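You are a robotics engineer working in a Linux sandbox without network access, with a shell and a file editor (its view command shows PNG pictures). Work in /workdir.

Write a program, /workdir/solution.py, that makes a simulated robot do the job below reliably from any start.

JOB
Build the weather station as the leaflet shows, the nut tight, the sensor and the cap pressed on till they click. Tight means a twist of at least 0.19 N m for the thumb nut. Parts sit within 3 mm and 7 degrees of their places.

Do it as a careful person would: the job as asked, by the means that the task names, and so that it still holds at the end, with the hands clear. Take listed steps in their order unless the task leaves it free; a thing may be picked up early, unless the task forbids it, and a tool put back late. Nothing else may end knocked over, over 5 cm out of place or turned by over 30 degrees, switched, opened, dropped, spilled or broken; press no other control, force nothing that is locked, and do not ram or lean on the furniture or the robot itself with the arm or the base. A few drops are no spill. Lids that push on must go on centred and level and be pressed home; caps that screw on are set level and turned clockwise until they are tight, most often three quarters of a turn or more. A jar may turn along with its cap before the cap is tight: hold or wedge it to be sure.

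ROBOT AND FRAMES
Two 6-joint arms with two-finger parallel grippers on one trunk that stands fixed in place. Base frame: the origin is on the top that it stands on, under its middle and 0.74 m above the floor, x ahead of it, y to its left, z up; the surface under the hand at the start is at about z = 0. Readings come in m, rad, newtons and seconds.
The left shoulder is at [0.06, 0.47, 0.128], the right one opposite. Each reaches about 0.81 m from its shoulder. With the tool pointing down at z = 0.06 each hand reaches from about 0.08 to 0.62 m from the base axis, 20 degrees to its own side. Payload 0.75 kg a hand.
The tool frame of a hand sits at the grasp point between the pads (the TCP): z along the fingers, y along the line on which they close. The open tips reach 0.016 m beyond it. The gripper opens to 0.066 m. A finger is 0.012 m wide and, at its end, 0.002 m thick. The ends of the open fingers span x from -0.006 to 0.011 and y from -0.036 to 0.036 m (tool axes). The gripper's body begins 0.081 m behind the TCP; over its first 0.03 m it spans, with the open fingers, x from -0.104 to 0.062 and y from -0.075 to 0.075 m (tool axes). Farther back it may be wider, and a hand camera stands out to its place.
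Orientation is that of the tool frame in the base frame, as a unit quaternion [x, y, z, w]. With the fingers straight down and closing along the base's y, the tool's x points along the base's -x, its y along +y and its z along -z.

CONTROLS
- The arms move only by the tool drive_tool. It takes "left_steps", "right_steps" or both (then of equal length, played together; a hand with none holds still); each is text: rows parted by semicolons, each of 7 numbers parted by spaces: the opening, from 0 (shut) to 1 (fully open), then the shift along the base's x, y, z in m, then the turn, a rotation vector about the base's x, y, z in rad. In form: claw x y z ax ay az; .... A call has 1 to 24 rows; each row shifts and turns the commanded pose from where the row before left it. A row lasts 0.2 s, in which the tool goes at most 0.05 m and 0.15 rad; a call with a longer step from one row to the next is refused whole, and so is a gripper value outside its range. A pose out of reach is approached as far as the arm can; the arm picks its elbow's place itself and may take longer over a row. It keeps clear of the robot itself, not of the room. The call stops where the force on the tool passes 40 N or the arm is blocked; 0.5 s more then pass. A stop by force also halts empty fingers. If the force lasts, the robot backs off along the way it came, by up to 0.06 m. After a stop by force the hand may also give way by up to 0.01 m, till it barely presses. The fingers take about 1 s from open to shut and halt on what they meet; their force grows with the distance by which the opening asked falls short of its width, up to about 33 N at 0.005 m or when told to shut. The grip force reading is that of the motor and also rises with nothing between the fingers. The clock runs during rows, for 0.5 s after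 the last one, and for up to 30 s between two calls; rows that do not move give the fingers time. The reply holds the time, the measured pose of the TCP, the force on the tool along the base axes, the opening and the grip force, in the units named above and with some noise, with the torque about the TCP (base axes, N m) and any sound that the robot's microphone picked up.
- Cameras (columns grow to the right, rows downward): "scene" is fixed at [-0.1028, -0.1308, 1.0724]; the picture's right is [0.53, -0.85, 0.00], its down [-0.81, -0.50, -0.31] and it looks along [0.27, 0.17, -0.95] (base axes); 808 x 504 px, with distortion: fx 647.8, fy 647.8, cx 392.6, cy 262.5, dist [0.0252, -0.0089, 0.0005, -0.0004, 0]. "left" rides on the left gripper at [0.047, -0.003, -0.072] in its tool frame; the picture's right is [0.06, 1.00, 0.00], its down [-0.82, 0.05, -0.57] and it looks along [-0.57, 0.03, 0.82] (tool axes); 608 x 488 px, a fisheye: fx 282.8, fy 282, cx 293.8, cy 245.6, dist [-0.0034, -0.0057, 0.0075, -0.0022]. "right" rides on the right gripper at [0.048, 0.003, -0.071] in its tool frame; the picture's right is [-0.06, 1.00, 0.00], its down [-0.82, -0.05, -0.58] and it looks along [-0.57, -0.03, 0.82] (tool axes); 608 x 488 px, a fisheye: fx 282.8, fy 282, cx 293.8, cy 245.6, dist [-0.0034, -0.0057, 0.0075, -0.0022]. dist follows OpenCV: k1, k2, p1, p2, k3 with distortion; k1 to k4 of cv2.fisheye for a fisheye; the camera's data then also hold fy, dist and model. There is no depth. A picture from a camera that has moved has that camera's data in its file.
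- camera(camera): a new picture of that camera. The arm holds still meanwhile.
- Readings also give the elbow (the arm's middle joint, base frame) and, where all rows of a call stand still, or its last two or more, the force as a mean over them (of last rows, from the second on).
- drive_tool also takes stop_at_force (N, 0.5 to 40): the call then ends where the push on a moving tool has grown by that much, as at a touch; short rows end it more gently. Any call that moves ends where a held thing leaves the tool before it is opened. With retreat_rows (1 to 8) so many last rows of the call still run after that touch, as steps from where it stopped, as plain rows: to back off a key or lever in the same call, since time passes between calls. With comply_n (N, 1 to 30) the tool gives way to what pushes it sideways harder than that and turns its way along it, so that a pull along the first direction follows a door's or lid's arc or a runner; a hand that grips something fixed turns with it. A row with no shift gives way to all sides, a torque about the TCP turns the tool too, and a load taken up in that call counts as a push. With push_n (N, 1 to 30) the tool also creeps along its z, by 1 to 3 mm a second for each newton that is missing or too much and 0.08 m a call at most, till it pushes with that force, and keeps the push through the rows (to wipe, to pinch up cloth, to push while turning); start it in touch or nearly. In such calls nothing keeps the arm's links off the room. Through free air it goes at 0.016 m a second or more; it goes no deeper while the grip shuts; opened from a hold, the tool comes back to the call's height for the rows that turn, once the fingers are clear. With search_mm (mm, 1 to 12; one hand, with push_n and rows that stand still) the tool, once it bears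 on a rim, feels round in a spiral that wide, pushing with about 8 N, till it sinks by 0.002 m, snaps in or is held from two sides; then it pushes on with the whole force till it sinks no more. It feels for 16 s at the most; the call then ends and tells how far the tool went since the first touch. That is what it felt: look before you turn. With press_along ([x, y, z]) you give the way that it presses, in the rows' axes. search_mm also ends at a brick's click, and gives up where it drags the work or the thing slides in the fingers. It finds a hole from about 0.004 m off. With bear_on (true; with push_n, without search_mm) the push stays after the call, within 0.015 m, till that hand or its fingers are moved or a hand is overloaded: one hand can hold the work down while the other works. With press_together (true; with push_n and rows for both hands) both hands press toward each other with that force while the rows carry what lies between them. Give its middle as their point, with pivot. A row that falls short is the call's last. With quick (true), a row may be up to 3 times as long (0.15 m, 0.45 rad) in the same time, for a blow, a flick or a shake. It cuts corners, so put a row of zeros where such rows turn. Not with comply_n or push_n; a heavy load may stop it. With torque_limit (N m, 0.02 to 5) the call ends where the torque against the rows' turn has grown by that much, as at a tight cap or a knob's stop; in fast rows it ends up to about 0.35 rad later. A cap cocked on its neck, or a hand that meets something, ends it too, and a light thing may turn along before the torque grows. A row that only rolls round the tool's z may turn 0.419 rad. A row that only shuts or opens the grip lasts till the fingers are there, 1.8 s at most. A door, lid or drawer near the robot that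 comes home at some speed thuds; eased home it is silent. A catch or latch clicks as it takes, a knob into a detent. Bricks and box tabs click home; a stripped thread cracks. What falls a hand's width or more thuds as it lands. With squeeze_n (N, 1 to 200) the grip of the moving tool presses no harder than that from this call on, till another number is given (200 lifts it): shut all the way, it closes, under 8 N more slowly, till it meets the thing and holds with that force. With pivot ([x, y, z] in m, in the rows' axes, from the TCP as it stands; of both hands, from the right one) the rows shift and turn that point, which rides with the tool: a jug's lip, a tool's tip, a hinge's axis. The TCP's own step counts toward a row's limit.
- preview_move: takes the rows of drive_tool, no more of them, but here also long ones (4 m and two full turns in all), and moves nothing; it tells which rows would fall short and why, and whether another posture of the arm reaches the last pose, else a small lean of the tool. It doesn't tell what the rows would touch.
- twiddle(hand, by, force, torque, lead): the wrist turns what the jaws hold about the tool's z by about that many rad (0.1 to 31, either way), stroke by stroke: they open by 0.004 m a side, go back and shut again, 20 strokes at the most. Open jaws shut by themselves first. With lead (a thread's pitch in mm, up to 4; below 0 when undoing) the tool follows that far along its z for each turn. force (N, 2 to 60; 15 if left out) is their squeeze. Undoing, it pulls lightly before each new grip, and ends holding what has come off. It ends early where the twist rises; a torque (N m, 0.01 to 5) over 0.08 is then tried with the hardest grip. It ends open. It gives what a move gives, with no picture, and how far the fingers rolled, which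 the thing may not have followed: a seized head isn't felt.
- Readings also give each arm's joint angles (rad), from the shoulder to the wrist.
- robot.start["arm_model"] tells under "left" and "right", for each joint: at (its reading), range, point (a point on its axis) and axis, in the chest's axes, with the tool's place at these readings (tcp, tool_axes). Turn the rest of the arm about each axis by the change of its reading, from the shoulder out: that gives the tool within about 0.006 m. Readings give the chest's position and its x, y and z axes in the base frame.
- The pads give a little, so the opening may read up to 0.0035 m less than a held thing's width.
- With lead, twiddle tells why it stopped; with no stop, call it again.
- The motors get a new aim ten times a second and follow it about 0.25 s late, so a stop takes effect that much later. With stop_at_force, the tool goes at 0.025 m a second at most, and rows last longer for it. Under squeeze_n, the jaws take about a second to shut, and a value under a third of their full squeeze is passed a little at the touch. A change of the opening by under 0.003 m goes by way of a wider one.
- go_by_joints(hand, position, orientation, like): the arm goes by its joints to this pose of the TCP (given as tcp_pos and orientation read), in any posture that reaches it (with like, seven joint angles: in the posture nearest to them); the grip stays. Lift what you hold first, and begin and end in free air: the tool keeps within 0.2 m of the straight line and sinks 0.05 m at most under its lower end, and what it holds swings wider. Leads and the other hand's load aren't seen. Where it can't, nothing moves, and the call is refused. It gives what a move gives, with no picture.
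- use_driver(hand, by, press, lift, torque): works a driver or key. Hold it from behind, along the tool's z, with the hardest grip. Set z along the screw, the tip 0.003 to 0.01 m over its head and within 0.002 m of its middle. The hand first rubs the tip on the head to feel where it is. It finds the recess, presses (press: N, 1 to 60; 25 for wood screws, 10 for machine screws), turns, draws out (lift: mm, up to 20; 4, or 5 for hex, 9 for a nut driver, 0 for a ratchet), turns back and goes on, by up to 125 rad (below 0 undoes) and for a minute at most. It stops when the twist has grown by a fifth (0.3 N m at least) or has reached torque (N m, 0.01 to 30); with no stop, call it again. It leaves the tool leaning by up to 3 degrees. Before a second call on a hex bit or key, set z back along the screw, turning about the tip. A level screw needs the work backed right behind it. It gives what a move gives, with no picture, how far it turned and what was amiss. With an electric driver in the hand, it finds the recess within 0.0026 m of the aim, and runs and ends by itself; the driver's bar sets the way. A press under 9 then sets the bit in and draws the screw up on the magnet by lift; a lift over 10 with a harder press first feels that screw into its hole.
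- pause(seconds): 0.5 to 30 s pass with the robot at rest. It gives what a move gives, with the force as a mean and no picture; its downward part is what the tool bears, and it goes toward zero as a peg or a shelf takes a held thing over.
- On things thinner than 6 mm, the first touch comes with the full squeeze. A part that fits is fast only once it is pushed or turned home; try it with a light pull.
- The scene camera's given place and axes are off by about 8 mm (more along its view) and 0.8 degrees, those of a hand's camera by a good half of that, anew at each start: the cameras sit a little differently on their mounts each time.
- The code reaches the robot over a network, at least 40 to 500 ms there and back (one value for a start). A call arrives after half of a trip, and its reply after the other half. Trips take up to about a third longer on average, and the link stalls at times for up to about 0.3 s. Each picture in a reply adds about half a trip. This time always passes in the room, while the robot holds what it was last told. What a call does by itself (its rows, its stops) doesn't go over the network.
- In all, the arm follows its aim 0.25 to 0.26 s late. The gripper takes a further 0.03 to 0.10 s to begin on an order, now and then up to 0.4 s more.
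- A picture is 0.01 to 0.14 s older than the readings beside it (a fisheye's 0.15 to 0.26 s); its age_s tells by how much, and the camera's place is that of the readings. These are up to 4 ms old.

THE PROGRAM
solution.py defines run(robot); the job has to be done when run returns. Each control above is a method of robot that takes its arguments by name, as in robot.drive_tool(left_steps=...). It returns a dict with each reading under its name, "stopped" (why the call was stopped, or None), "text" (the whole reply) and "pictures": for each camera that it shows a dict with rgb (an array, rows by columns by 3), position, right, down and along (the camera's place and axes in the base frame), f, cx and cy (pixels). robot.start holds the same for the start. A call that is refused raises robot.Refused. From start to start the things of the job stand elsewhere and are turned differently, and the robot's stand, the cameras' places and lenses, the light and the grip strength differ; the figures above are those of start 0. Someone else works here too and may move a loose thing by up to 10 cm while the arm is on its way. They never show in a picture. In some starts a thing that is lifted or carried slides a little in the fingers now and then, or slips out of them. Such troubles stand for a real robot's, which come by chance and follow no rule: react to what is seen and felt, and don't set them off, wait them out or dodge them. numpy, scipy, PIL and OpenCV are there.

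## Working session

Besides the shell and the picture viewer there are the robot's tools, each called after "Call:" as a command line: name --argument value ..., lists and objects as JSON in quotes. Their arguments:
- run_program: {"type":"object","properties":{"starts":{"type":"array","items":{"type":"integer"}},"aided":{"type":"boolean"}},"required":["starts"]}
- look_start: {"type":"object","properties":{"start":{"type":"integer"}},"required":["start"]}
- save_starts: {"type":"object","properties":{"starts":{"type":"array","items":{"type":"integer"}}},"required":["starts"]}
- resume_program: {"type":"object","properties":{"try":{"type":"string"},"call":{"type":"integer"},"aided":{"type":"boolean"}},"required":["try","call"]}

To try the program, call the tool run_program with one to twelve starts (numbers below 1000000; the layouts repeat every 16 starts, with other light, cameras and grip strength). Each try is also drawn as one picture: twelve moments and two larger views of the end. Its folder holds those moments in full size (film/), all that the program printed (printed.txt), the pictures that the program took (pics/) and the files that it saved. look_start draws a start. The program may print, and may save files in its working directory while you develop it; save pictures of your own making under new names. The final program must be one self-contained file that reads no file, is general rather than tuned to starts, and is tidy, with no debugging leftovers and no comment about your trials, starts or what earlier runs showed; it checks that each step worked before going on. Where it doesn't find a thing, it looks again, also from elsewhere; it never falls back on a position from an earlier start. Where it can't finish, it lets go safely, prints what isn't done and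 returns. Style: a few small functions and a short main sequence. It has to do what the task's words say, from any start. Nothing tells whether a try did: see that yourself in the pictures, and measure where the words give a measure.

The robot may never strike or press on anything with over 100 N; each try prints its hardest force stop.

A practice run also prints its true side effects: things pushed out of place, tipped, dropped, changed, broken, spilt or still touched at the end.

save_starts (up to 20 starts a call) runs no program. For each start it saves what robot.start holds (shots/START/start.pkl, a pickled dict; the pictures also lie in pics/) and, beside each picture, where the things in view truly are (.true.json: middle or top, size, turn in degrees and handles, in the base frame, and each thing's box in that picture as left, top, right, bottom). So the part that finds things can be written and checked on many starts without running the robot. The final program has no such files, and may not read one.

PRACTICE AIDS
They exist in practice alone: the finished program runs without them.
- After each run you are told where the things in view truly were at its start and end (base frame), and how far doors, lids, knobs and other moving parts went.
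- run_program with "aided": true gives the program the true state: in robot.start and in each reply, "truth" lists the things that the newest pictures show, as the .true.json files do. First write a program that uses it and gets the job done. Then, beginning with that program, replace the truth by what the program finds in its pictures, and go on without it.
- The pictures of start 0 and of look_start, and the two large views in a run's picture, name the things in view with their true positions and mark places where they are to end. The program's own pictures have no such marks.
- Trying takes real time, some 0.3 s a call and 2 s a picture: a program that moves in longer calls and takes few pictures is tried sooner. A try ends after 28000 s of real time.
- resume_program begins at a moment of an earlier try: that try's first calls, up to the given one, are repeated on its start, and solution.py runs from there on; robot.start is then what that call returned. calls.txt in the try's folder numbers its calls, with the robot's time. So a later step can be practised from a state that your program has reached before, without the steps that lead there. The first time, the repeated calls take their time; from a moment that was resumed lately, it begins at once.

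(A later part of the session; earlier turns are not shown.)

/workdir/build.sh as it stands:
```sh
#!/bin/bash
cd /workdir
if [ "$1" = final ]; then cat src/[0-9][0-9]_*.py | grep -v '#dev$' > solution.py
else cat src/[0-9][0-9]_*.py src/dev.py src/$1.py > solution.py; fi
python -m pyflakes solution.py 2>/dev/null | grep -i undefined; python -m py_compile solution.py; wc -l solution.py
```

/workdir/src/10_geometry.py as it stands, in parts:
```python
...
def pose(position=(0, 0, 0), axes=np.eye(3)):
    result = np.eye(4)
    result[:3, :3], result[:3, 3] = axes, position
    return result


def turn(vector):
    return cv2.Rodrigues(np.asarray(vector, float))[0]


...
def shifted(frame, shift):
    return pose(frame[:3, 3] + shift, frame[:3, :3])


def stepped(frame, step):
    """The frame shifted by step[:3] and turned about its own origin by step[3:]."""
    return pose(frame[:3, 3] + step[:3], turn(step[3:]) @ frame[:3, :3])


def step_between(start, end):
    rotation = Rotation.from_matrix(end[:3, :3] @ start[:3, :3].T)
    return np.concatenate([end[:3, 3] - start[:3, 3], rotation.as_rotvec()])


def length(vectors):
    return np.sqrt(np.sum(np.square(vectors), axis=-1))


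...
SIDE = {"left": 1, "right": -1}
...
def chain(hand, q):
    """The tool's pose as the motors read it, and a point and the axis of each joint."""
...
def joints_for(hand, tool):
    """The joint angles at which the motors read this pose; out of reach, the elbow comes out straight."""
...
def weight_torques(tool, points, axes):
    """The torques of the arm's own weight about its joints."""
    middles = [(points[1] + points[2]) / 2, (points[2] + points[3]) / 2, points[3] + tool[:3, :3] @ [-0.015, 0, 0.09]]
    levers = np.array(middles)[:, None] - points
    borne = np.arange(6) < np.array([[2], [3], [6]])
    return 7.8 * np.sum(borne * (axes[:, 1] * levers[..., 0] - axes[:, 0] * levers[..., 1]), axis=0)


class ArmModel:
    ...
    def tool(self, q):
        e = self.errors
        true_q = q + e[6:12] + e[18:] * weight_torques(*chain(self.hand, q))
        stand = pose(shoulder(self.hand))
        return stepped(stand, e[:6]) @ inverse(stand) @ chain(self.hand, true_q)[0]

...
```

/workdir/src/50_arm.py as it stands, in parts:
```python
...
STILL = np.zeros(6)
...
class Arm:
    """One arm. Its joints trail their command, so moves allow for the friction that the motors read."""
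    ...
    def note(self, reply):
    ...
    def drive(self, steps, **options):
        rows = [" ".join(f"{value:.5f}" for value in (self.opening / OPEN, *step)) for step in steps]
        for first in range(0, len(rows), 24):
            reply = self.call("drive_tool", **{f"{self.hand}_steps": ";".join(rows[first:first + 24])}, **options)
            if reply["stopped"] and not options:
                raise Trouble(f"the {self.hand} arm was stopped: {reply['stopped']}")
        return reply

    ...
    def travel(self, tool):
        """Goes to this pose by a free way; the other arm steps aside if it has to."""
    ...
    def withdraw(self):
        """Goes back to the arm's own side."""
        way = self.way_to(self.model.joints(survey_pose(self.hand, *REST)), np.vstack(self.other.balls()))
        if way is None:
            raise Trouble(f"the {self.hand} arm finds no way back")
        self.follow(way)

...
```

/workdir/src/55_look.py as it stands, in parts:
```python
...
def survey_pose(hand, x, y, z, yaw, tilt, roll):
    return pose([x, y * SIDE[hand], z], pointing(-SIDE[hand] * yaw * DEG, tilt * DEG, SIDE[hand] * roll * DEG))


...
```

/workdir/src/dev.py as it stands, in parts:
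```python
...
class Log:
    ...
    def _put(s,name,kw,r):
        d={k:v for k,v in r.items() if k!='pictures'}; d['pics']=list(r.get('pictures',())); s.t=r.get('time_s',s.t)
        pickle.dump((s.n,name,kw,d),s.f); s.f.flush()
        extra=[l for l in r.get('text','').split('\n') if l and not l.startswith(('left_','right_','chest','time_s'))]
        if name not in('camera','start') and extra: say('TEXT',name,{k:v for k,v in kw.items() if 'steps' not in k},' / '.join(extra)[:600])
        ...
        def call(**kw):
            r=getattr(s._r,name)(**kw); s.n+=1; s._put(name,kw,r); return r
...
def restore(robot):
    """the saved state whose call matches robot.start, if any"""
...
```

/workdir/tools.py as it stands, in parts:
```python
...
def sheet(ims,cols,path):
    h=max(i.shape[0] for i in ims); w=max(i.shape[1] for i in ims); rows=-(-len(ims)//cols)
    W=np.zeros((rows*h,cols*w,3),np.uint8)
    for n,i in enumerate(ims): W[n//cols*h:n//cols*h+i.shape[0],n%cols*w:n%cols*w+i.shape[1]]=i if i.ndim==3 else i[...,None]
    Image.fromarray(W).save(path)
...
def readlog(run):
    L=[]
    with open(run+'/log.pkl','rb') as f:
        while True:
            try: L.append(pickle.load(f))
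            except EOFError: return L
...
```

```bash
cd /workdir && cut -c1-330 runs/009_start17/dev.txt | head -70
```

```text
1 TEXT drive_tool {} right joints allow a turn about the tool's z of: [2.793, -3.142]
2 TEXT drive_tool {} left joints allow a turn about the tool's z of: [3.142, -2.793]
3 TEXT drive_tool {} left joints allow a turn about the tool's z of: [3.665, -2.443]
5 TEXT drive_tool {} left joints allow a turn about the tool's z of: [3.316, -2.618]
7 TEXT drive_tool {} left joints allow a turn about the tool's z of: [1.396, -4.538]
9 TEXT drive_tool {} left joints allow a turn about the tool's z of: [1.571, -4.363]
11 TEXT drive_tool {} left joints allow a turn about the tool's z of: [2.618, -3.491]
13 TEXT drive_tool {} left joints allow a turn about the tool's z of: [2.618, -3.491]
15 TEXT drive_tool {} left joints allow a turn about the tool's z of: [4.189, -1.745]
17 TEXT drive_tool {} left joints allow a turn about the tool's z of: [3.142, -2.793]
19 TEXT drive_tool {} left joints allow a turn about the tool's z of: [3.84, -2.094]
21 TEXT drive_tool {} left joints allow a turn about the tool's z of: [3.665, -2.443]
23 TEXT drive_tool {} left joints allow a turn about the tool's z of: [3.142, -2.967]
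25 TEXT drive_tool {} left joints allow a turn about the tool's z of: [2.967, -2.967]
27 TEXT drive_tool {} left joints allow a turn about the tool's z of: [1.745, -4.189]
29 TEXT drive_tool {} left joints allow a turn about the tool's z of: [4.712, -1.222]
31 TEXT drive_tool {} left joints allow a turn about the tool's z of: [4.014, -2.094]
33 TEXT drive_tool {} right joints allow a turn about the tool's z of: [2.443, -3.665]
35 TEXT drive_tool {} right joints allow a turn about the tool's z of: [2.618, -3.316]
37 TEXT drive_tool {} right joints allow a turn about the tool's z of: [4.538, -1.396]
39 TEXT drive_tool {} right joints allow a turn about the tool's z of: [4.363, -1.571]
41 TEXT drive_tool {} right joints allow a turn about the tool's z of: [3.491, -2.443]
43 TEXT drive_tool {} right joints allow a turn about the tool's z of: [3.491, -2.618]
45 TEXT drive_tool {} right joints allow a turn about the tool's z of: [1.745, -4.189]
47 TEXT drive_tool {} right joints allow a turn about the tool's z of: [2.793, -3.142]
49 TEXT drive_tool {} right joints allow a turn about the tool's z of: [2.094, -3.84]
51 TEXT drive_tool {} right joints allow a turn about the tool's z of: [2.443, -3.665]
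53 TEXT drive_tool {} right joints allow a turn about the tool's z of: [2.967, -3.142]
55 TEXT drive_tool {} right joints allow a turn about the tool's z of: [2.967, -2.967]
57 TEXT drive_tool {} right joints allow a turn about the tool's z of: [4.189, -1.745]
59 TEXT drive_tool {} right joints allow a turn about the tool's z of: [1.222, -4.712]
61 TEXT drive_tool {} right joints allow a turn about the tool's z of: [2.094, -4.014]
62 SAVE 0 t=100 cpu=26
62 board 88 foot 82 louvre 98 louvre 95 louvre 83 louvre 98 roof 94 hub 99 cup 97 cup 82 cup 75 bearing 90 nut 83 cap 72 sensor 78
62 plan sensor right 0.97 40.00 [ 0.67  0.55  1.64  0.97  0.75 -1.77] [ 1.38  0.62  1.44 -0.77  1.    1.73]
63 TEXT drive_tool {} right joints allow a turn about the tool's z of: [4.712, -1.222]
64 fit take sensor 0.98/147 d[ 0.1  3.   0.   0.5  1.8 -1.1]
65 TEXT drive_tool {} right joints allow a turn about the tool's z of: [4.712, -1.222]
66 TEXT drive_tool {} right joints allow a turn about the tool's z of: [4.712, -1.222]
66 settle [-0.04  0.36 -5.52] [-0.13  0.17 -0.07]
67 TEXT drive_tool {} right joints allow a turn about the tool's z of: [4.712, -1.222]
67 settle [-2.08 -1.37 -1.28] [-0.74  0.69 -0.05]
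68 TEXT drive_tool {} right joints allow a turn about the tool's z of: [4.712, -1.222]
68 settle [0.83 0.4  2.01] [-0.43  0.33 -0.19]
69 TEXT drive_tool {} right joints allow a turn about the tool's z of: [4.712, -1.222]
69 settle [0.81 0.86 2.24] [-0.27  0.35 -0.19]
70 TEXT drive_tool {} right joints allow a turn about the tool's z of: [4.712, -1.222]
70 settle [0.17 0.28 0.73] [-0.14  0.23 -0.06]
71 TEXT drive_tool {} right joints allow a turn about the tool's z of: [4.712, -1.222]
71 settle [-1.28 -0.58 -1.09] [-0.2   0.31 -0.02]
72 TEXT drive_tool {} right joints allow a turn about the tool's z of: [4.712, -1.222]
73 TEXT drive_tool {} right joints allow a turn about the tool's z of: [4.712, -1.222]
73 gap 13.10 14
74 TEXT drive_tool {} right joints allow a turn about the tool's z of: [4.538, -1.396]
75 TEXT drive_tool {} right joints allow a turn about the tool's z of: [1.222, -4.712]
76 TEXT drive_tool {} right joints allow a turn about the tool's z of: [1.396, -4.712]
76 watch 0.56 False
77 TEXT drive_tool {} left joints allow a turn about the tool's z of: [1.396, -4.538]
78 TEXT drive_tool {} left joints allow a turn about the tool's z of: [1.222, -4.712]
80 fit measure sensor 0.74/290 d[-1.3  0.   1.   0.1 -0.8 -0.8] foot 0.86/2790 d[ 0.5 -0.6 -0.1  0.1 -0.1 -0.1] rel [  0.3 -21.5  45.3] [-1.7 -0.5] -1
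81 TEXT drive_tool {} right joints allow a turn about the tool's z of: [1.222, -4.712]
83 fit measure sensor 0.83/291 d[-1.   0.   0.5  0.1  0.4 -0.2] foot 0.85/2702 d[ 0.   0.2  0.1  0.  -0.   0.2] rel [  1.  -19.8  31.7] [-0.3  0.6] 0
83 settle [ 0.83  1.11 -3.74] [ 0.34 -0.58  0.44]
84 TEXT drive_tool {} right joints allow a turn about the tool's z of: [1.222, -4.712]
84 settle [-0.16 -1.34 -3.73] [-0.46 -0.21  0.53]
85 TEXT drive_tool {} right joints allow a turn about the tool's z of: [1.222, -4.712]
85 settle [-0.91 -0.73 -0.9 ] [-0.78 -0.21  0.39]
86 TEXT drive_tool {} right joints allow a turn about the tool's z of: [1.222, -4.712]
86 settle [-1.49 -0.37 -0.7 ] [-0.63 -0.21  0.32]
87 TEXT drive_tool {} right joints allow a turn about the tool's z of: [1.222, -4.712]
```

```bash
cd /workdir && sed -i "s/('left_','right_','chest','time_s')/('left_','right_','chest','time_s','left joints allow','right joints allow')/" src/dev.py; grep -v "joints allow a turn about the tool's z of: [^/]*$" runs/009_start17/dev.txt | sed -n '18,75p' | cut -c1-300; grep -h TEXT runs/009_start*/dev.txt | grep push_n; for s in 19 21 26; do grep -h "fit \|gap\|seated" runs/009_start$s/dev.txt | head -9 | cut -c1-200; done
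```

```text
86 settle [-1.49 -0.37 -0.7 ] [-0.63 -0.21  0.32]
87 settle [-1.3   0.11 -0.21] [-0.63 -0.2   0.32]
88 settle [ 1.31 -0.31  0.35] [-0.64 -0.3   0.31]
91 fit measure sensor 0.88/291 d[-0.4 -0.   0.1 -0.   1.2 -0.2] foot 0.85/2608 d[-0.1 -0.1 -0.1 -0.   0.1 -0. ] rel [ -0.3 -20.5  27.7] [0.7 1.4] 0
92 TEXT drive_tool {'push_n': 18, 'search_mm': 3, 'press_along': [0, 0, -1]} right joints allow a turn about the tool's z of: [1.222, -4.887] / the right tool went since the first touch: [-0.0046, -0.0016, 0.0]
94 fit measure sensor 0.70/212 d[ 0.3 -0.2 -0.5 -0.8  1.3  0.3] foot 0.69/2508 d[-4.9 -0.8  0.   0.   0.5 -1.5] rel [  0.3 -18.   20.2] [1.9 0. ] -3
98 fit check_seated sensor 0.84/214 d[ 0.2 -0.3  0.8  0.4 -0.1 -1.3] foot 0.87/2263 d[ 0.5 -0.2 -0.1 -0.1 -0.6  0.5] rel [ -0.  -19.   20.6] [0.6 0.4] -2
98 seated sensor [-0.02 -0.09  1.07] 0.71
98 SAVE 1 t=185 cpu=29
98 plan louvre left 0.13 35.00 [-1.27  0.37  1.94 -0.52  1.21  2.27] [-0.84  0.65  1.26 -0.64  1.35  1.79]
101 fit take louvre 0.73/320 d[-3.2  0.9 -0.5 -2.1 -5.1 -1. ]
103 settle [-1.8  -0.83 -1.2 ] [-0.7   0.11  0.02]
104 settle [-0.16  0.32  0.69] [-0.51  0.2   0.23]
105 gap 54.50 56
107 watch 0.54 False
110 fit measure louvre 0.71/729 d[ 3.6  2.  -0.2 -4.6  5.8  1.9] foot 0.81/752 d[ 1.1  1.1  0.4  0.1 -0.2  0.8] rel [  0.5   1.1 185.4] [-4.3  5.6] 136
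113 fit measure louvre 0.63/734 d[-0.1  0.  -0.   0.4  0.7 -1.6] foot 0.87/815 d[-0.2 -1.4  0.3 -0.2  0.2 -0. ] rel [ -0.4   0.9 179.6] [0.5 0.7] 135
113 settle [-0.89 -0.46 -3.6 ] [-0.5  -0.75  0.01]
114 settle [ 0.15 -0.6  -0.27] [-0.9  -0.76 -0.12]
115 settle [ 0.24 -0.38 -0.17] [-0.87 -0.75 -0.01]
116 lower 166.00 [-1.34 -0.24 -5.39] [ 15.6 -17.9   4.6]
117 lower 151.19 [-1.06  0.59 -5.7 ] [ 14.3 -16.7   3.1]
118 lower 136.38 [ 0.08  0.65 -4.55] [ 10.  -13.    3.1]
119 lower 121.56 [-0.08  1.15 -0.78] [ 6.  -7.6  1.7]
120 lower 106.75 [ 0.16  1.06 -0.89] [ 2.4 -3.3  6.5]
121 lower 91.94 [0.02 0.37 0.76] [ 2.2 -2.8  4.5]
122 lower 77.12 [-0.12  0.97  1.82] [ 1.9 -2.1  5.5]
123 lower 62.31 [0.   0.38 1.18] [-1.6  2.   4.1]
124 lower 47.50 [-0.02  0.8   2.22] [ 1.8 -2.5  5.3]
126 fit measure louvre 0.70/346 d[ 0.  -0.  -0.  -0.6 -0.7  1.8] foot 0.73/1404 d[-0.7  0.5 -0.3  0.1  0.1 -0.7] rel [-0.  0. 50.] [-1.3 -1. ] 136
130 fit check_seated louvre 0.86/258 d[-0.   0.6 -2.9  0.2 -0.2  0.2] foot 0.79/1335 d[ 0.2  0.1  0.3  0.  -0.2 -0.9] rel [-0.5 -0.1 44.4] [ 0.2 -0. ] 137
130 seated louvre [ 0.31  0.43 -3.14] 0.15
130 SAVE 2 t=235 cpu=32
130 plan louvre left 0.04 35.00 [-1.56 -0.09  2.64  0.87  0.81 -2.37] [-0.94  0.3   1.8  -0.61  0.58  0.91]
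133 fit take louvre 1.00/353 d[-0.6  0.   0.7 -0.2  0.1  0.2]
135 settle [ 2.13 -0.14 -2.22] [-0.2   0.31  0.01]
136 settle [-0.34  0.31  0.35] [-0.2   0.2   0.02]
137 gap 54.50 56
140 watch 0.47 False
143 fit measure louvre 0.80/511 d[ 0.1  0.1  0.1 -0.7 -0.3  0.3] foot 0.75/1153 d[-0.9  0.7 -1.9  0.   0.1 -0.4] rel [  2.6  -1.7 184.2] [0.  0.9] 1
146 fit measure louvre 0.83/509 d[ 0.  -0.1 -0.  -0.1  0.   0.3] foot 0.77/1145 d[-0.2  0.1 -1.3 -0.   0.1 -0.1] rel [  0.   -0.7 177.3] [0.5 0. ] 1
146 settle [ 0.7   0.03 -1.34] [-0.49 -0.06  0.01]
147 settle [-1.45 -1.94 -0.4 ] [-0.49 -0.11 -0.14]
148 settle [-1.25 -1.34 -0.31] [-0.49 -0.16 -0.3 ]
149 settle [ 0.64 -0.06 -0.14] [-0.49 -0.1  -0.14]
150 settle [ 0.54  0.04 -0.14] [-0.49 -0.1  -0.14]
151 settle [ 0.53  0.14 -0.24] [-0.49 -0.1  -0.14]
153 lower 166.00 [ 1.6  -0.42  3.16] [ 1.  -0.7  4.5]
154 lower 151.36 [-1.96 -0.07  1.27] [ 3.4 -2.8  5.3]
155 lower 136.71 [ 0.13 -0.14 -0.92] [ 1.5 -1.8  4.8]
156 lower 122.07 [0.22 0.03 1.08] [ 1.3 -2.2  6.1]
157 lower 107.43 [ 0.23 -0.1   0.5 ] [ 2.1 -2.8  6.3]
158 lower 92.79 [ 0.33 -0.12  0.65] [ 1.1 -2.2  5.4]
159 lower 78.14 [0.61 0.24 2.25] [ 2.4 -1.1  5.3]
160 lower 63.50 [0.39 0.28 0.62] [ 1.6 -2.   5. ]
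162 fit measure louvre 0.68/358 d[-0.1  0.  -0.  -0.9  0.4  0.6] foot 0.72/1876 d[ 0.6 -1.   2.9  0.1 -0.2  1.7] rel [-0.6 -0.2 61.2] [-1.2  0.6] -1
166 fit check_seated louvre 0.84/349 d[-0.4  0.5 -3.   0.1  0.2  0.7] foot 0.75/1718 d[-0.2 -0.1  0.2 -0.1 -0.  -0.2] rel [-0.6 -0.1 60.3] [0.2 0.2] 0
166 seated louvre [-0.6  -0.09 -3.17] 0.25
92 TEXT drive_tool {'push_n': 18, 'search_mm': 3, 'press_along': [0, 0, -1]} right joints allow a turn about the tool's z of: [1.222, -4.887] / the right tool went since the first touch: [-0.0046, -0.0016, 0.0]
84 TEXT drive_tool {'push_n': 18, 'search_mm': 3, 'press_along': [0, 0, -1]} left joints allow a turn about the tool's z of: [0.698, -5.236] / the left tool went since the first touch: [-0.0002, 0.0, -0.0034] / stopped in row 4 (left hand): it sank and bears again, or is held from two sides; the commanded pose is now the measured one
86 TEXT drive_tool {'push_n': 18, 'search_mm': 3, 'press_along': [0, 0, -1]} left joints allow a turn about the tool's z of: [5.411, -0.698] / the left tool went since the first touch: [-0.0006, -0.0002, -0.001] / stopped in row 4 (left hand): it sank and bears again, or is held from two sides; the commanded pose is now the measured one
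84 TEXT drive_tool {'push_n': 18, 'search_mm': 3, 'press_along': [0, 0, -1]} right joints allow a turn about the tool's z of: [5.061, -0.873] / the right tool went since the first touch: [-0.0024, -0.0046, -0.0053] / stopped in row 4 (right hand): it sank and bears again, or is held from two sides; the commanded pose is now the measured one
64 fit take sensor 1.00/156 d[-2.3 -3.7 -0.3 -0.5 -0.4 -0. ]
69 gap 12.90 14
74 fit measure sensor 0.54/261 d[-0.4 -0.7  0.2 -0.2 -1.4 -1.7] foot 0.74/2775 d[-0.3  1.   0.6  0.2  0.   1.1] rel [ -1.1 -19.7  42.7] [-0.4  0.9] -3
77 fit measure sensor 0.70/281 d[2.7 0.6 0.9 0.  0.5 2.3] foot 0.67/2718 d[-0.2 -1.   1.4 -0.1  0.1 -0.9] rel [  0.9 -20.5  28.2] [-0.4 -0.6] 3
83 fit measure sensor 0.66/301 d[ 0.6  0.1  0.1  0.3 -0.7  1.2] foot 0.70/2771 d[-0.1  1.1 -1.2  0.1 -0.   0.4] rel [ -0.8 -19.1  29.9] [-0.5 -0.2] 4
86 fit measure sensor 0.27/197 d[-1.8 -0.7 -0.4 -2.2  0.8  1.1] foot 0.63/2594 d[ 0.5 -0.7  0.1 -0.1  0.1 -1.2] rel [ -1.  -16.2  19.6] [ 1.8 -1.9] 6
90 fit take louvre 0.71/356 d[-1.5 -1.1 -0.5  0.2 -0.5  2.1]
99 gap 54.50 56
104 fit measure louvre 0.39/704 d[-0.6 -0.6  0.3 -0.3  2.   0.2] foot 0.80/1182 d[ 0.1 -0.5 -0.9  0.1 -0.2  0.7] rel [ -3.2   1.6 187.7] [ 0.5 -1.2] -45
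64 fit take sensor 0.97/146 d[ 1.7  0.5 -0.8  0.3  0.4 -1.1]
68 gap 12.70 14
74 fit measure sensor 0.81/234 d[-2.1  0.1  1.  -0.7  2.  -0.4] foot 0.84/2544 d[ 0.1  0.8 -0.5  0.  -0.1 -0.6] rel [  0.6 -21.2  47.6] [-0.2  1.1] -180
77 fit measure sensor 0.83/260 d[ 0.   0.  -0.   0.3  0.6  0. ] foot 0.81/2523 d[ 0.   0.1  0.1 -0.  -0.   0.1] rel [ -0.8 -19.3  31.1] [0.5 1. ] 180
85 fit measure sensor 0.77/260 d[ 0.1 -0.   0.  -0.2 -0.7  0.2] foot 0.77/2540 d[ 0.3 -0.   0.1  0.  -0.  -0. ] rel [  0.4 -18.8  28.6] [0.8 0.2] -180
88 fit measure sensor 0.56/153 d[ 0.8  0.3 -0.1  0.2 -0.6  2.4] foot 0.75/2347 d[-0.4 -0.4 -0.2 -0.   0.   0.1] rel [  0.3 -17.7  19.5] [ 0.4 -1.7] -177
92 fit check_seated sensor 0.76/204 d[-0.   0.6 -1.4  0.1  0.4  1.4] foot 0.85/2176 d[ 0.3  1.3 -1.2  0.2  0.1  0.6] rel [  0.3 -19.3  19.2] [-0.1  0.3] -179
92 seated sensor [-0.34  0.45 -0.28] 0.33
95 fit take louvre 0.08/353 d[-0.4  1.1 -0.1  0.6 -0.7  0.2]
64 fit take sensor 0.98/151 d[ 1.9 -0.2 -0.7 -0.8 -0.3 -1.2]
69 gap 12.90 14
75 fit measure sensor 0.63/273 d[ 0.6 -0.2  0.9 -0.  -0.  -1.4] foot 0.78/2676 d[-0.  -0.1  0.1 -0.2 -0.1 -0.5] rel [ -1.2 -23.3  45. ] [ 2.3 -0.7] 179
78 fit measure sensor 0.68/290 d[ 0.9 -0.5  0.3 -0.   0.3  0.9] foot 0.76/2746 d[-0.1  0.   0.  -0.   0.1  0.2] rel [ -0.4 -18.3  32.2] [-0.1 -0.4] -179
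83 fit measure sensor 0.68/289 d[ 0.  -0.1  0.  -0.  -0.   0.2] foot 0.73/2682 d[-0.1 -0.2 -0.3 -0.   0.   0.1] rel [  0.4 -19.2  27.1] [ 0.1 -0.3] -179
86 fit measure sensor 0.61/160 d[-0.3  0.2 -1.5 -1.  -1.8 -1. ] foot 0.71/2522 d[ 0.3 -0.8 -0.  -0.   0.  -0.6] rel [  0.1 -18.5  18.5] [-1.9  0.5] -179
90 fit check_seated sensor 0.78/213 d[-0.4  0.2 -0.2  1.1  0.9 -1.4] foot 0.77/2358 d[-0.2  0.   0.3  0.1  0.  -0.1] rel [  0.1 -18.6  19. ] [-0.5 -1.3] 179
90 seated sensor [-0.05 -0.27 -0.55] 1.37
92 fit take louvre 0.88/337 d[ 0.6 -0.4 -0.4 -0.1 -0.5  0.7]
```

```bash
cd /workdir && cat > fs.py <<'E'
"""contact sheet of fit overlays: fs.py run:n,n-m ..."""
from tools import *
import sys
ims=[]
for a in sys.argv[1:]:
    r,ns=a.split(':'); d=sorted(glob.glob(f'runs/*{r}'))[-1]; R=[[int(v) for v in n.split('-')] for n in ns.split(',')]
    for f in sorted(glob.glob(d+'/fits/*.jpg')):
        if any(x[0]<=int(f[-8:-4])<=x[-1] for x in R):
            im=np.array(Image.open(f)); ims+=[im[:,k:k+300] for k in range(0,im.shape[1],300)]
sheet(ims,min(4,len(ims)),'v/a.png')
E
python fs.py start19:60-110
```

```text
(no output)
```

View /workdir/v/a.png

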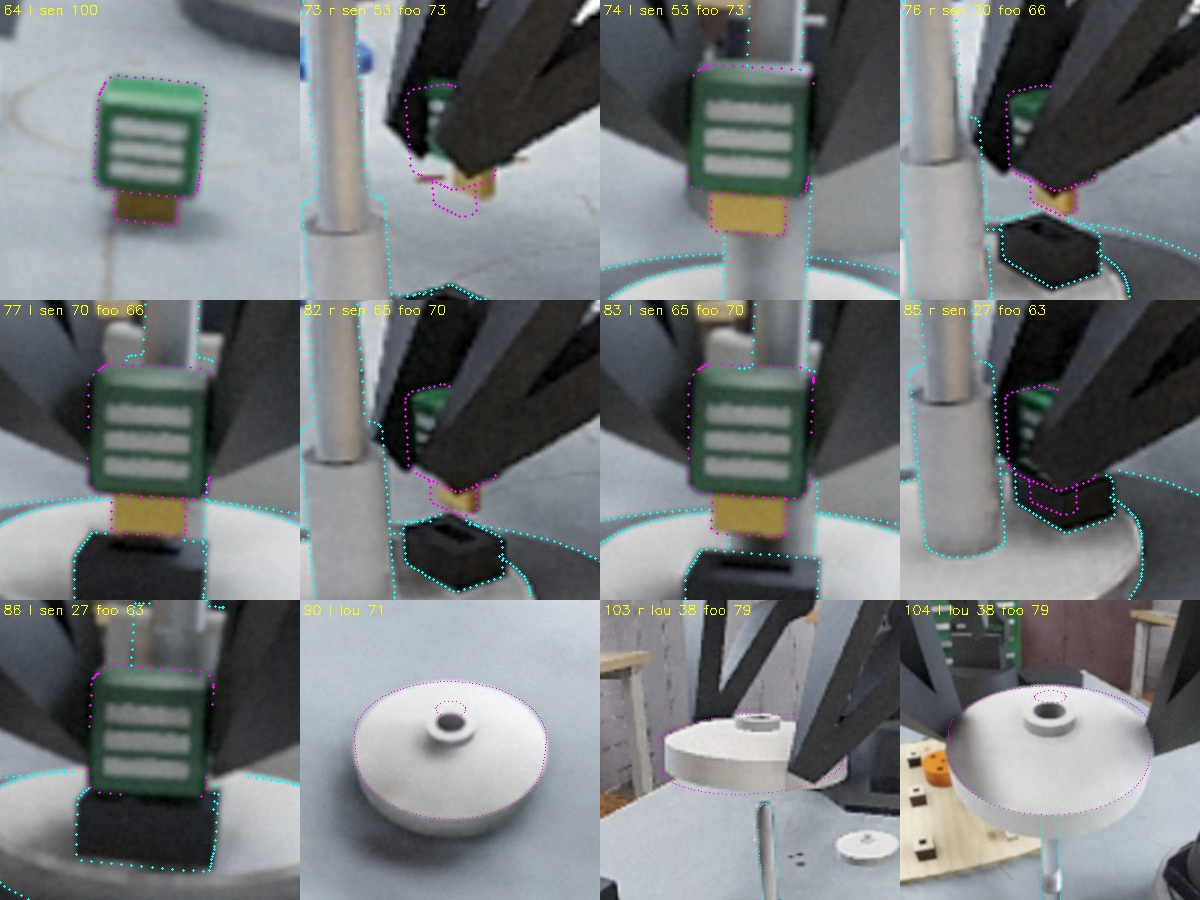

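```bash
cd /workdir && export OMP_NUM_THREADS=1 && cat > t4.py <<'E'
exec(open('off.py').read())
D=[]
for run in sorted(glob.glob('runs/00[89]_*')):
    L=readlog(run)
    for hi,h in enumerate(SIDE):
        class R: start=L[0][3]
        a=Arm(R,h,[])
        for n,name,kw,r in L[1:]:
            if name!='drive_tool': continue
            q0,l0=a.q.copy(),a.lead.copy(); a.note(r)
            if r['stopped'] or 'push_n' in kw: continue
            if h+'_steps' in kw:
                rows=np.array([x.split() for x in kw[h+'_steps'].split(';')],float)[:,1:]
            else: rows=np.zeros((0,6))
            T=chain(h,q0+l0)[0]; Q=[q0+l0]
            for row in rows: T=stepped(T,row); Q.append(joints_for(h,T))
            if min(a.q[2],q0[2])<.8: continue
            D.append(dict(run=run,h=h,n=n,rows=rows,q0=q0,l0=l0,q=a.q.copy(),l=a.lead.copy(),Q=np.array(Q),err=step_between(T,chain(h,a.q+a.lead)[0]),w=weight_torques(*chain(h,a.q))))
pickle.dump(D,open('/tmp/D.pkl','wb'))
def stat(name,S):
    E=np.array([np.r_[turn(-d['q'][0]*Z)@d['err'][:3],turn(-d['q'][0]*Z)@d['err'][3:]] for d in S])*1000; print(name,len(S),(1.48*np.median(abs(E),axis=0)).round(2))
stat('idle',[d for d in D if len(d['rows'])==0])
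stat('zero rows',[d for d in D if len(d['rows']) and not d['rows'].any()])
for lo,hi in ((0,.002),(.002,.005),(.005,.015),(.015,.04),(.04,.1),(.1,.2),(.2,2)):
    S=[d for d in D if len(d['rows']) and lo<length(d['rows'][:,:3]).sum()<hi]; stat(f'{lo}-{hi} rows {np.mean([len(d["rows"]) for d in S]):.1f}',S)
for j in range(6):
    S=[d for d in D if len(d['rows'])>2 and abs(d['Q'][-1,j]-d['Q'][-3,j])>.012]
    s=np.array([np.sign(d['Q'][-1,j]-d['Q'][-3,j]) for d in S]); w=np.array([d['w'][j] for d in S]); y=np.array([d['l'][j] for d in S])*1000; v=np.array([d['Q'][-1,j]-d['Q'][-3,j] for d in S])
    A=np.c_[s,s*abs(w),w,v]; c=np.linalg.lstsq(A,y,rcond=1e-6)[0]; print(j,len(S),c.round(2),'res %.2f'%(1.48*np.median(abs(y-A@c))),'w',np.quantile(w,[.1,.9]).round(1))
E
python t4.py
```

```text
idle 1508 [0.22 0.19 0.64 0.55 2.24 0.85]
zero rows 21 [0.84 0.63 1.95 3.33 5.28 3.37]
0-0.002 rows 2.0 418 [0.48 0.76 1.39 1.58 3.54 1.77]
0.002-0.005 rows 2.1 293 [0.55 0.82 1.44 1.87 4.03 2.19]
0.005-0.015 rows 2.4 156 [0.59 1.02 1.51 2.94 4.83 2.61]
0.015-0.04 rows 4.7 56 [0.87 0.91 1.58 2.98 4.69 3.96]
0.04-0.1 rows 7.9 234 [1.27 1.38 1.85 4.06 6.93 5.99]
0.1-0.2 rows 11.9 263 [ 1.52  1.94  2.06 11.7  13.   11.07]
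0.2-2 rows 15.9 67 [ 1.72  2.09  7.54 10.9  21.87  6.4 ]
0 362 [ 0.47  0.    0.   -1.62] res 0.61 w [0. 0.]
1 387 [ 2.45  1.7  -0.77  6.75] res 1.54 w [1.6 6.3]
2 480 [ 3.39  0.71 -0.1  -0.78] res 1.07 w [3.3 3.8]
3 481 [ 1.37  0.24 -0.41  3.64] res 0.47 w [-0.3  0.3]
4 498 [2.04 0.4  0.39 1.43] res 0.38 w [-0.4  0.3]
5 463 [ 0.28 -0.43  6.46 -1.33] res 0.36 w [-0.1  0. ]
```

```bash
cd /workdir && cat > src/e7.py <<'E'
RESUME=[]
def run(robot):
    arms,step=restore(robot); L,R=arms; R.withdraw(); L.travel(survey_pose('left',.25,.05,.2,65,30,0)); rng=np.random.default_rng(0)
    def cmd(): L.call('pause',seconds=.5); return chain('left',L.q+L.lead)[0]
    def show(name,E):
        Rz=turn(-L.q[0]*Z); E=np.array([np.r_[Rz@e[:3],Rz@e[3:]] for e in E])*1000; print(name,E.mean(0).round(2),E.std(0).round(2),'%.1fs %.1fs'%((time.time()-t0)/len(E),(Log.me.t-s0)/len(E)))
    for name,rows,N,kw in (('zero1',[STILL],12,{}),('zero24',[STILL]*24,5,{}),('tiny1',[STILL+[1e-4,0,0,0,0,0]],12,{}),('tiny9',[STILL+[1e-4,0,0,0,0,0]]*9,6,{})):
        E=[]; a=cmd(); t0=time.time(); s0=Log.me.t
        for k in range(N): L.drive(rows,**kw); b=cmd(); E.append(step_between(a,b)); a=b
        show(name,E)
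    T0=L.tool; E=[]; F=[]; t0=time.time(); s0=Log.me.t
    for k in range(16):
        T=shifted(T0,rng.normal(0,.004,3)); r=L.call('go_by_joints',hand='left',position=list(T[:3,3]),orientation=list(Rotation.from_matrix(T[:3,:3]).as_quat())); E.append(step_between(T,cmd())); F.append(step_between(T,L.tool))
    show('joints cmd',E); show('joints pos',F); print(r['stopped'])
E
./build.sh e7
```

```text
1306 solution.py
```

Call:
run_program --starts '[17]'

```text
start 17: the program ran to its end; ended at 135 s after 108 calls; force stops 0; side effects: none; picture: runs/010_start17/film.png
truly, at the start (base frame, m): mast foot middle [0.308, 0.021, 0.086], turned -87.0 degrees; louvre dish middle [0.07, 0.132, 0.008], turned -28.0 degrees; louvre dish middle [0.329, 0.132, 0.008], turned 164.0 degrees; louvre dish middle [0.364, 0.256, 0.008], turned -5.0 degrees; louvre dish middle [0.183, 0.271, 0.008], turned 106.0 degrees; roof dish middle [0.338, 0.394, 0.008], turned 155.0 degrees; ball bearing middle [0.264, -0.151, 0.021], turned -90.0 degrees; rotor hub middle [0.207, -0.259, 0.017], turned -142.0 degrees; wind cup middle [0.481, -0.195, 0.008], turned 58.0 degrees; wind cup middle [0.192, 0.035, 0.008], turned 29.0 degrees; wind cup middle [0.12, -0.097, 0.008], turned 102.0 degrees; humidity sensor middle [0.395, -0.05, 0.01], turned 14.0 degrees; thumb nut middle [0.173, -0.085, 0.007], turned 1.0 degrees; mast cap middle [0.226, 0.169, 0.012], turned -102.0 degrees; parts board middle [0.302, -0.196, 0.014], turned -90.0 degrees; leaflet middle [0.546, 0.119, 0.133], turned -85.0 degrees
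truly, at the end (base frame, m): mast foot middle [0.308, 0.021, 0.086], turned -87.0 degrees; louvre dish middle [0.07, 0.132, 0.008], turned -28.0 degrees; louvre dish middle [0.329, 0.132, 0.008], turned 164.0 degrees; louvre dish middle [0.364, 0.256, 0.008], turned -5.0 degrees; louvre dish middle [0.183, 0.271, 0.008], turned 106.0 degrees; roof dish middle [0.338, 0.394, 0.008], turned 155.0 degrees; ball bearing middle [0.264, -0.151, 0.021], turned -90.0 degrees; rotor hub middle [0.207, -0.259, 0.017], turned -142.0 degrees; wind cup middle [0.481, -0.195, 0.008], turned 58.0 degrees; wind cup middle [0.192, 0.035, 0.008], turned 29.0 degrees; wind cup middle [0.12, -0.097, 0.008], turned 102.0 degrees; humidity sensor middle [0.395, -0.05, 0.01], turned 14.0 degrees; thumb nut middle [0.173, -0.085, 0.007], turned 1.0 degrees; mast cap middle [0.226, 0.169, 0.012], turned -102.0 degrees; parts board middle [0.302, -0.196, 0.014], turned -90.0 degrees; leaflet middle [0.546, 0.119, 0.133], turned -85.0 degrees
zero1 [-0.05 -0.05 -0.11  0.04  0.37 -0.04] [0.2  0.5  0.79 0.77 1.82 1.2 ] 1.7s 1.8s
zero24 [-0.03 -0.06 -0.06  0.25 -0.42 -0.  ] [0.1  0.51 0.58 1.27 2.01 1.65] 6.2s 6.4s
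tiny1 [-0.02  0.01  0.12 -0.13 -0.03 -0.25] [0.36 0.26 1.1  0.6  2.56 1.32] 1.8s 1.8s
tiny9 [ 0.41  0.79  0.02  0.02 -0.31 -0.46] [0.64 0.81 0.65 0.46 1.71 1.73] 3.1s 3.4s
joints cmd [-1.34  0.08 -8.43  0.58 20.55  0.62] [0.32 0.71 1.11 1.75 2.84 1.3 ] 1.8s 1.8s
joints pos [-0.98  0.01 -9.02  0.51 21.11  0.54] [1.51 0.89 2.5  0.75 5.   1.17] 1.8s 1.8s
None
```

```bash
cd /workdir && export OMP_NUM_THREADS=1 && cat > t5.py <<'E'
exec(open('off.py').read())
L=readlog('runs/010_start17'); np.set_printoptions(precision=1)
class R: start=L[0][3]
a=Arm(R,'left',[])
for n,name,kw,r in L[1:]:
    a.note(r)
    if n==3: q0=a.q.copy()
    if name=='go_by_joints': q0=joints_for('left',pose(kw['position'],Rot.from_quat(kw['orientation']).as_matrix())); dq=(a.q-qp)*1000
    if 3<=n<16 or 28<n<38 or (n>78 and name=='pause'): print(n,name[:5],(a.q-q0)*1000,a.lead*1000,dq if n>78 else '')
    qp=a.q.copy()
E
python t5.py
```

```text
3 pause [0. 0. 0. 0. 0. 0.] [ -0.9 -15.4   4.8   2.   -3.    0.8] 
4 drive [-0.1 -0.4  0.5  0.1 -0.1 -0.2] [  0.8 -16.6   4.3   2.1  -2.6   0.8] 
5 pause [-0.3 -0.9  1.1  0.2 -0.2 -0.3] [ -0.6 -14.3   4.4   1.7  -2.5   1. ] 
6 drive [-0.3 -0.9  1.1  0.2 -0.2 -0.3] [  0.7 -13.6   4.7   1.7  -2.4   1. ] 
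7 pause [-0.4 -1.3  1.6  0.3 -0.3 -0.5] [  0.2 -13.7   3.9   1.5  -2.1   0.7] 
8 drive [-0.3 -1.6  1.7  0.2 -0.  -0.4] [ -1.8 -10.6   4.7   1.8  -2.    0.8] 
9 pause [ 1.2 -2.7  4.2 -3.3 -2.9  3.8] [  0.2 -13.6   3.9   1.7  -1.7   0.8] 
10 drive [ 1.2 -2.7  4.2 -3.3 -2.9  3.8] [ -0.5 -11.9   2.5   2.1  -1.9   1.1] 
11 pause [ 1.1 -3.2  4.4 -3.2 -2.7  3.6] [ -0.4 -11.8   2.7   1.7  -1.2   0.8] 
12 drive [ 1.1 -3.2  4.4 -3.2 -2.7  3.6] [ -1.4 -11.2   2.8   1.7  -1.9   0.7] 
13 pause [ 0.3 -3.   3.5 -0.6 -0.9  1.7] [ -0.6 -11.7   1.1   0.7  -1.7   0.2] 
14 drive [ 0.1 -3.1  3.7 -0.4 -0.9  1.4] [-0.3 -9.5  2.5  1.3 -1.6  0.3] 
15 pause [ 0.2 -3.5  3.8 -0.5 -0.7  1.5] [-0.2 -8.6  2.7  1.7 -1.6  0.8] 
29 drive [-1.  -8.7  6.9 -0.  -3.   3. ] [ 0.1 -9.3 -1.2  1.2 -0.3  0.7] 
30 pause [-1.  -8.7  6.6 -0.  -2.7  3. ] [-0.2 -6.4  0.6  0.7 -0.4  0.3] 
31 drive [ -0.8 -10.7   8.9  -0.4  -6.1   1.6] [-0.  -6.   0.3  0.2 -0.3  0.1] 
32 pause [ -0.8 -10.7   8.9  -0.4  -6.1   1.6] [-0.9 -5.4 -0.1  0.5 -0.5  0.4] 
33 drive [ -1.1 -11.    8.3  -0.2  -5.1   1.3] [-0.3 -1.9  2.4  0.8 -0.   0.3] 
34 pause [ -1.1 -11.1   8.1  -0.2  -4.8   1.3] [ 0.9 -5.4  0.1  0.9 -0.2  0.4] 
35 drive [ -1.8 -11.6   8.    0.3  -4.2   0.3] [ 0.6 -3.9  1.   0.4  0.   0.3] 
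36 pause [ -1.8 -11.6   8.    0.3  -4.2   0.3] [ 0.2 -2.8  0.5  0.5 -0.2  0.2] 
37 drive [ -3.3 -12.    8.    4.7  -4.4  -3.1] [ 0.1 -2.6  0.9 -0.   0.1  0.1] 
80 pause [ 2.4  1.8 11.3 -3.   1.   3.3] [ 0.2  8.8 -0.5  1.5  0.4  0.7] [ 1.5  2.5 -1.1 -2.4  1.   3.2]
82 pause [-1.6  9.4  1.7 -0.   5.5  0.8] [ 2.2  2.8  5.9 -1.7 -2.5 -0.7] [ 15.2  -0.1  13.3  -9.8 -10.1  22.7]
84 pause [ 0.7  7.6 14.   1.5 -1.2 -0.4] [-0.4  4.  -3.9  1.   2.8  0.5] [-30.2  -0.3   1.2  20.6   1.2 -42.3]
86 pause [ 2.9 14.4  2.2 -0.1  3.8  2.5] [-1.5 -3.1  5.7  1.  -2.7  0.3] [ -6.9  -0.   13.    4.2 -13.   -8.7]
88 pause [-1.2  4.9 14.8  0.2 -0.   0.1] [ 1.8  7.5 -6.9 -1.2  2.9 -0.5] [ 8.8 -0.4 -9.5 -4.1  8.4 10.6]
90 pause [-2.9 17.   2.6  2.2 -0.4 -4.2] [ 1.1 -5.1  3.6 -1.6  2.2 -0.6] [ 17.5  -0.1  -0.1 -10.4   0.3  20.4]
92 pause [-3.5  3.6 17.1  3.8 -3.1 -5.3] [-0.1  5.5 -8.4 -0.7  2.8 -0.4] [  0.3   8.7 -19.1   1.3   8.7  -0.5]
94 pause [-1.5 13.   2.1  1.4  4.2 -2.5] [ 0.4 -3.1  5.1 -1.4 -2.6 -0.4] [ 0.9  0.6  9.7 -2.1 -8.5  2. ]
96 pause [ 2.  17.8  8.3 -0.3 -3.6  0.7] [-1.2 -9.3  0.8  1.6  2.6  0.6] [-16.8   0.1  -1.6  10.    5.4 -21.4]
98 pause [ 1.4 21.1 -1.1  1.   5.1 -0.5] [-1.5 -8.4  6.4  1.5 -0.4  0.4] [ 0.1 -0.2  0.6 -0.1 -0.4  0.2]
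100 pause [-1.6 17.2 11.3  3.2 -3.5 -4.3] [ 1.5 -7.7 -2.1 -1.1  2.7 -0.3] [14.6 -1.3  2.7 -9.  -1.1 18.6]
102 pause [ 3.6 20.3 12.2 -0.6 -2.6  1.4] [-0.9 -7.3 -3.   1.7  1.7  0.3] [-7.4  0.2 -0.8  2.2  6.8 -6.7]
104 pause [-2.9  3.6 17.1  2.1 -1.4 -4.1] [ 1.1 10.2 -5.3 -1.6  2.9 -0.5] [  9.6   6.7 -33.1  -7.3  16.2  14.5]
106 pause [-3.6 23.3  1.1  3.9  5.2 -5. ] [  0.9 -15.3   5.1  -1.2  -2.9  -0.3] [  7.8  -1.6  26.5  -4.1 -14.3  10.6]
108 pause [ 2.  26.2  1.5 -0.4 -1.   0.9] [ -1.7 -15.8   4.3   1.7   2.7   0.5] [ -6.9 -18.3   4.    3.3   8.5 -10.3]
```

```bash
cd /workdir && export OMP_NUM_THREADS=1 && cat > t5.py <<'E'
exec(open('off.py').read())
np.set_printoptions(precision=1)
for run,h,lo,hi,st in (('runs/008_start25','left',62,121,6),('runs/008_start26','right',122,178,6),('runs/010_start17','left',3,74,10),('runs/009_start26','left',1,170,9)):
    L=readlog(run)
    class R: start=L[0][3]
    a=Arm(R,h,[]); T=a.tool.copy(); k=0; print(run)
    for n,name,kw,r in L[1:]:
        if h+'_steps' not in kw: continue
        a.note(r)
        for row in np.array([x.split() for x in kw[h+'_steps'].split(';')],float)[:,1:]: T=stepped(T,row)
        k+=1
        if lo<=n<hi and k%st==0: e=step_between(chain(h,a.q+a.lead)[0],T)*1000; print(n,e,(joints_for(h,T)-a.q-a.lead)*1000,weight_torques(*chain(h,a.q))[1:3])
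E
python t5.py
```

```text
runs/008_start25
64 [  0.6  -1.1   0.3   0.3 -14.9   3.7] [ -6.9   0.7   0.3  17.5  -5.9 -11.3] [5.9 3.8]
70 [  0.5  -0.1  -2.8   6.5 -14.7   2.4] [-6.8  0.5  9.8 19.4 -9.5 -9.9] [5.9 3.8]
76 [  2.5   0.1  -0.9  -0.4 -14.4   9.7] [ -1.7  -0.5   5.8  16.9 -10.4 -12.4] [5.9 3.8]
82 [  1.9   2.3  -1.3   0.9 -10.7   8.6] [  0.6  -6.7  15.1  13.3 -11.   -9.3] [6.  3.8]
88 [ -0.4  -0.8  -0.3  -3.2 -13.6   5.3] [ -7.8  -3.1   7.8  16.3 -11.5 -15. ] [5.8 3.8]
94 [  1.4   0.9  -2.    6.3 -13.2  10.5] [ -4.4  -0.2   7.8  19.8  -5.9 -15.7] [5.8 3.8]
100 [  0.3  -0.   -1.3   3.1 -11.7   5.7] [ -5.8  -0.4   5.9  16.3  -6.4 -13.1] [5.9 3.9]
106 [  0.1  -0.4  -1.9   3.7 -15.3   2.7] [ -7.7  -0.4   8.5  19.3  -9.9 -11.6] [5.9 3.8]
112 [  2.3   2.1  -2.2   6.3 -14.3   5. ] [-0.7 -3.2 12.7 17.9 -9.1 -6.7] [6.  3.8]
118 [  2.1   0.4  -0.1  -1.9 -16.6   8.2] [ -2.9  -3.3   7.9  19.  -11.6 -12.9] [5.9 3.8]
runs/008_start26
122 [ -0.4  -2.   -0.1  28.1 -16.1 -15. ] [  7.2   8.8  12.4 -33.   45.3  48.1] [4.9 3.8]
128 [ -0.    0.4   2.2  24.8 -19.4 -14.2] [  7.   12.3  -0.2 -29.5  39.8  35.4] [4.9 3.8]
134 [ -0.5  -0.8   2.7  30.9 -18.9 -16.6] [  8.9   9.4   4.  -30.7  45.9  42.4] [4.9 3.8]
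140 [  0.6   0.3   2.1  30.3 -19.7 -17.9] [  7.   14.4   0.1 -33.9  46.   44.6] [4.9 3.8]
146 [ -0.5   0.8   2.2  27.  -17.   -5. ] [  4.4   9.6   2.5 -35.8  30.8  42.6] [4.9 3.8]
152 [  1.2  -0.3   0.4  22.9 -21.7 -15.7] [  3.8  14.5   4.3 -34.6  42.7  40.4] [4.8 3.8]
158 [  1.7   0.1   1.1  31.6 -17.6 -14.1] [  1.3  15.1   2.4 -38.3  39.9  51. ] [4.9 3.7]
164 [  1.1  -0.2   2.6  29.9 -18.  -12.7] [  2.7  10.5   2.  -34.4  37.5  43.8] [5.  3.8]
170 [  1.8  -0.2   3.   26.7 -20.7 -16.3] [  2.3  11.5  -0.6 -32.6  38.8  37.7] [5.  3.8]
176 [  0.5   0.9   2.5  27.4 -14.4 -14.4] [  5.7  13.3  -4.4 -21.8  37.4  32.6] [4.9 3.8]
runs/010_start17
20 [  0.3  -1.2   2.7  -8.2 -13.5   1.4] [ -5.4  -4.2   0.4  14.5  -9.2 -10.8] [5.2 3.9]
42 [  1.5  -0.9   2.7  -6.5 -13.9   5.2] [ -3.3  -2.9  -1.8  16.8  -7.  -13.3] [5.2 3.9]
62 [  2.   -1.1  -0.2  -3.1 -13.5   4.2] [ -2.7   1.6   1.4  16.9 -11.6 -11.3] [5.2 3.9]
runs/009_start26
17 [  0.6   0.2   0.4   3.5 -10.6 -10.2] [-5.3 -0.  -1.7 13.9  1.   6.4] [5.9 3.3]
91 [  2.4  -0.2  -6.2  15.6 -14.6  13.7] [-15.5  12.2  13.2 -18.7 -50.9  12.3] [3.  2.8]
107 [  0.5   0.6   2.2 -35.5 -27.    0.3] [ -0.1 -32.7  41.7   5.8 -47.1  25.1] [7.2 3.4]
118 [  2.   -2.6   3.6 -37.6 -18.6   9.7] [  2.5 -21.7  23.5 -10.2 -40.5  17.1] [7.4 3.1]
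130 [  0.9  -2.2   1.2 -22.3 -18.8  -8.2] [ -4.7  -9.8   4.8   9.4 -21.7   7.3] [5.9 3.4]
143 [ -0.2  -2.3   2.4 -37.1 -22.8   1.5] [ -2.7 -24.5  29.3   1.  -44.7  18.9] [7.2 3.4]
154 [  2.6  -2.7   4.7 -35.5 -21.8  11.9] [  2.4 -21.7  18.   -4.5 -37.7   9.5] [7.4 3.3]
```

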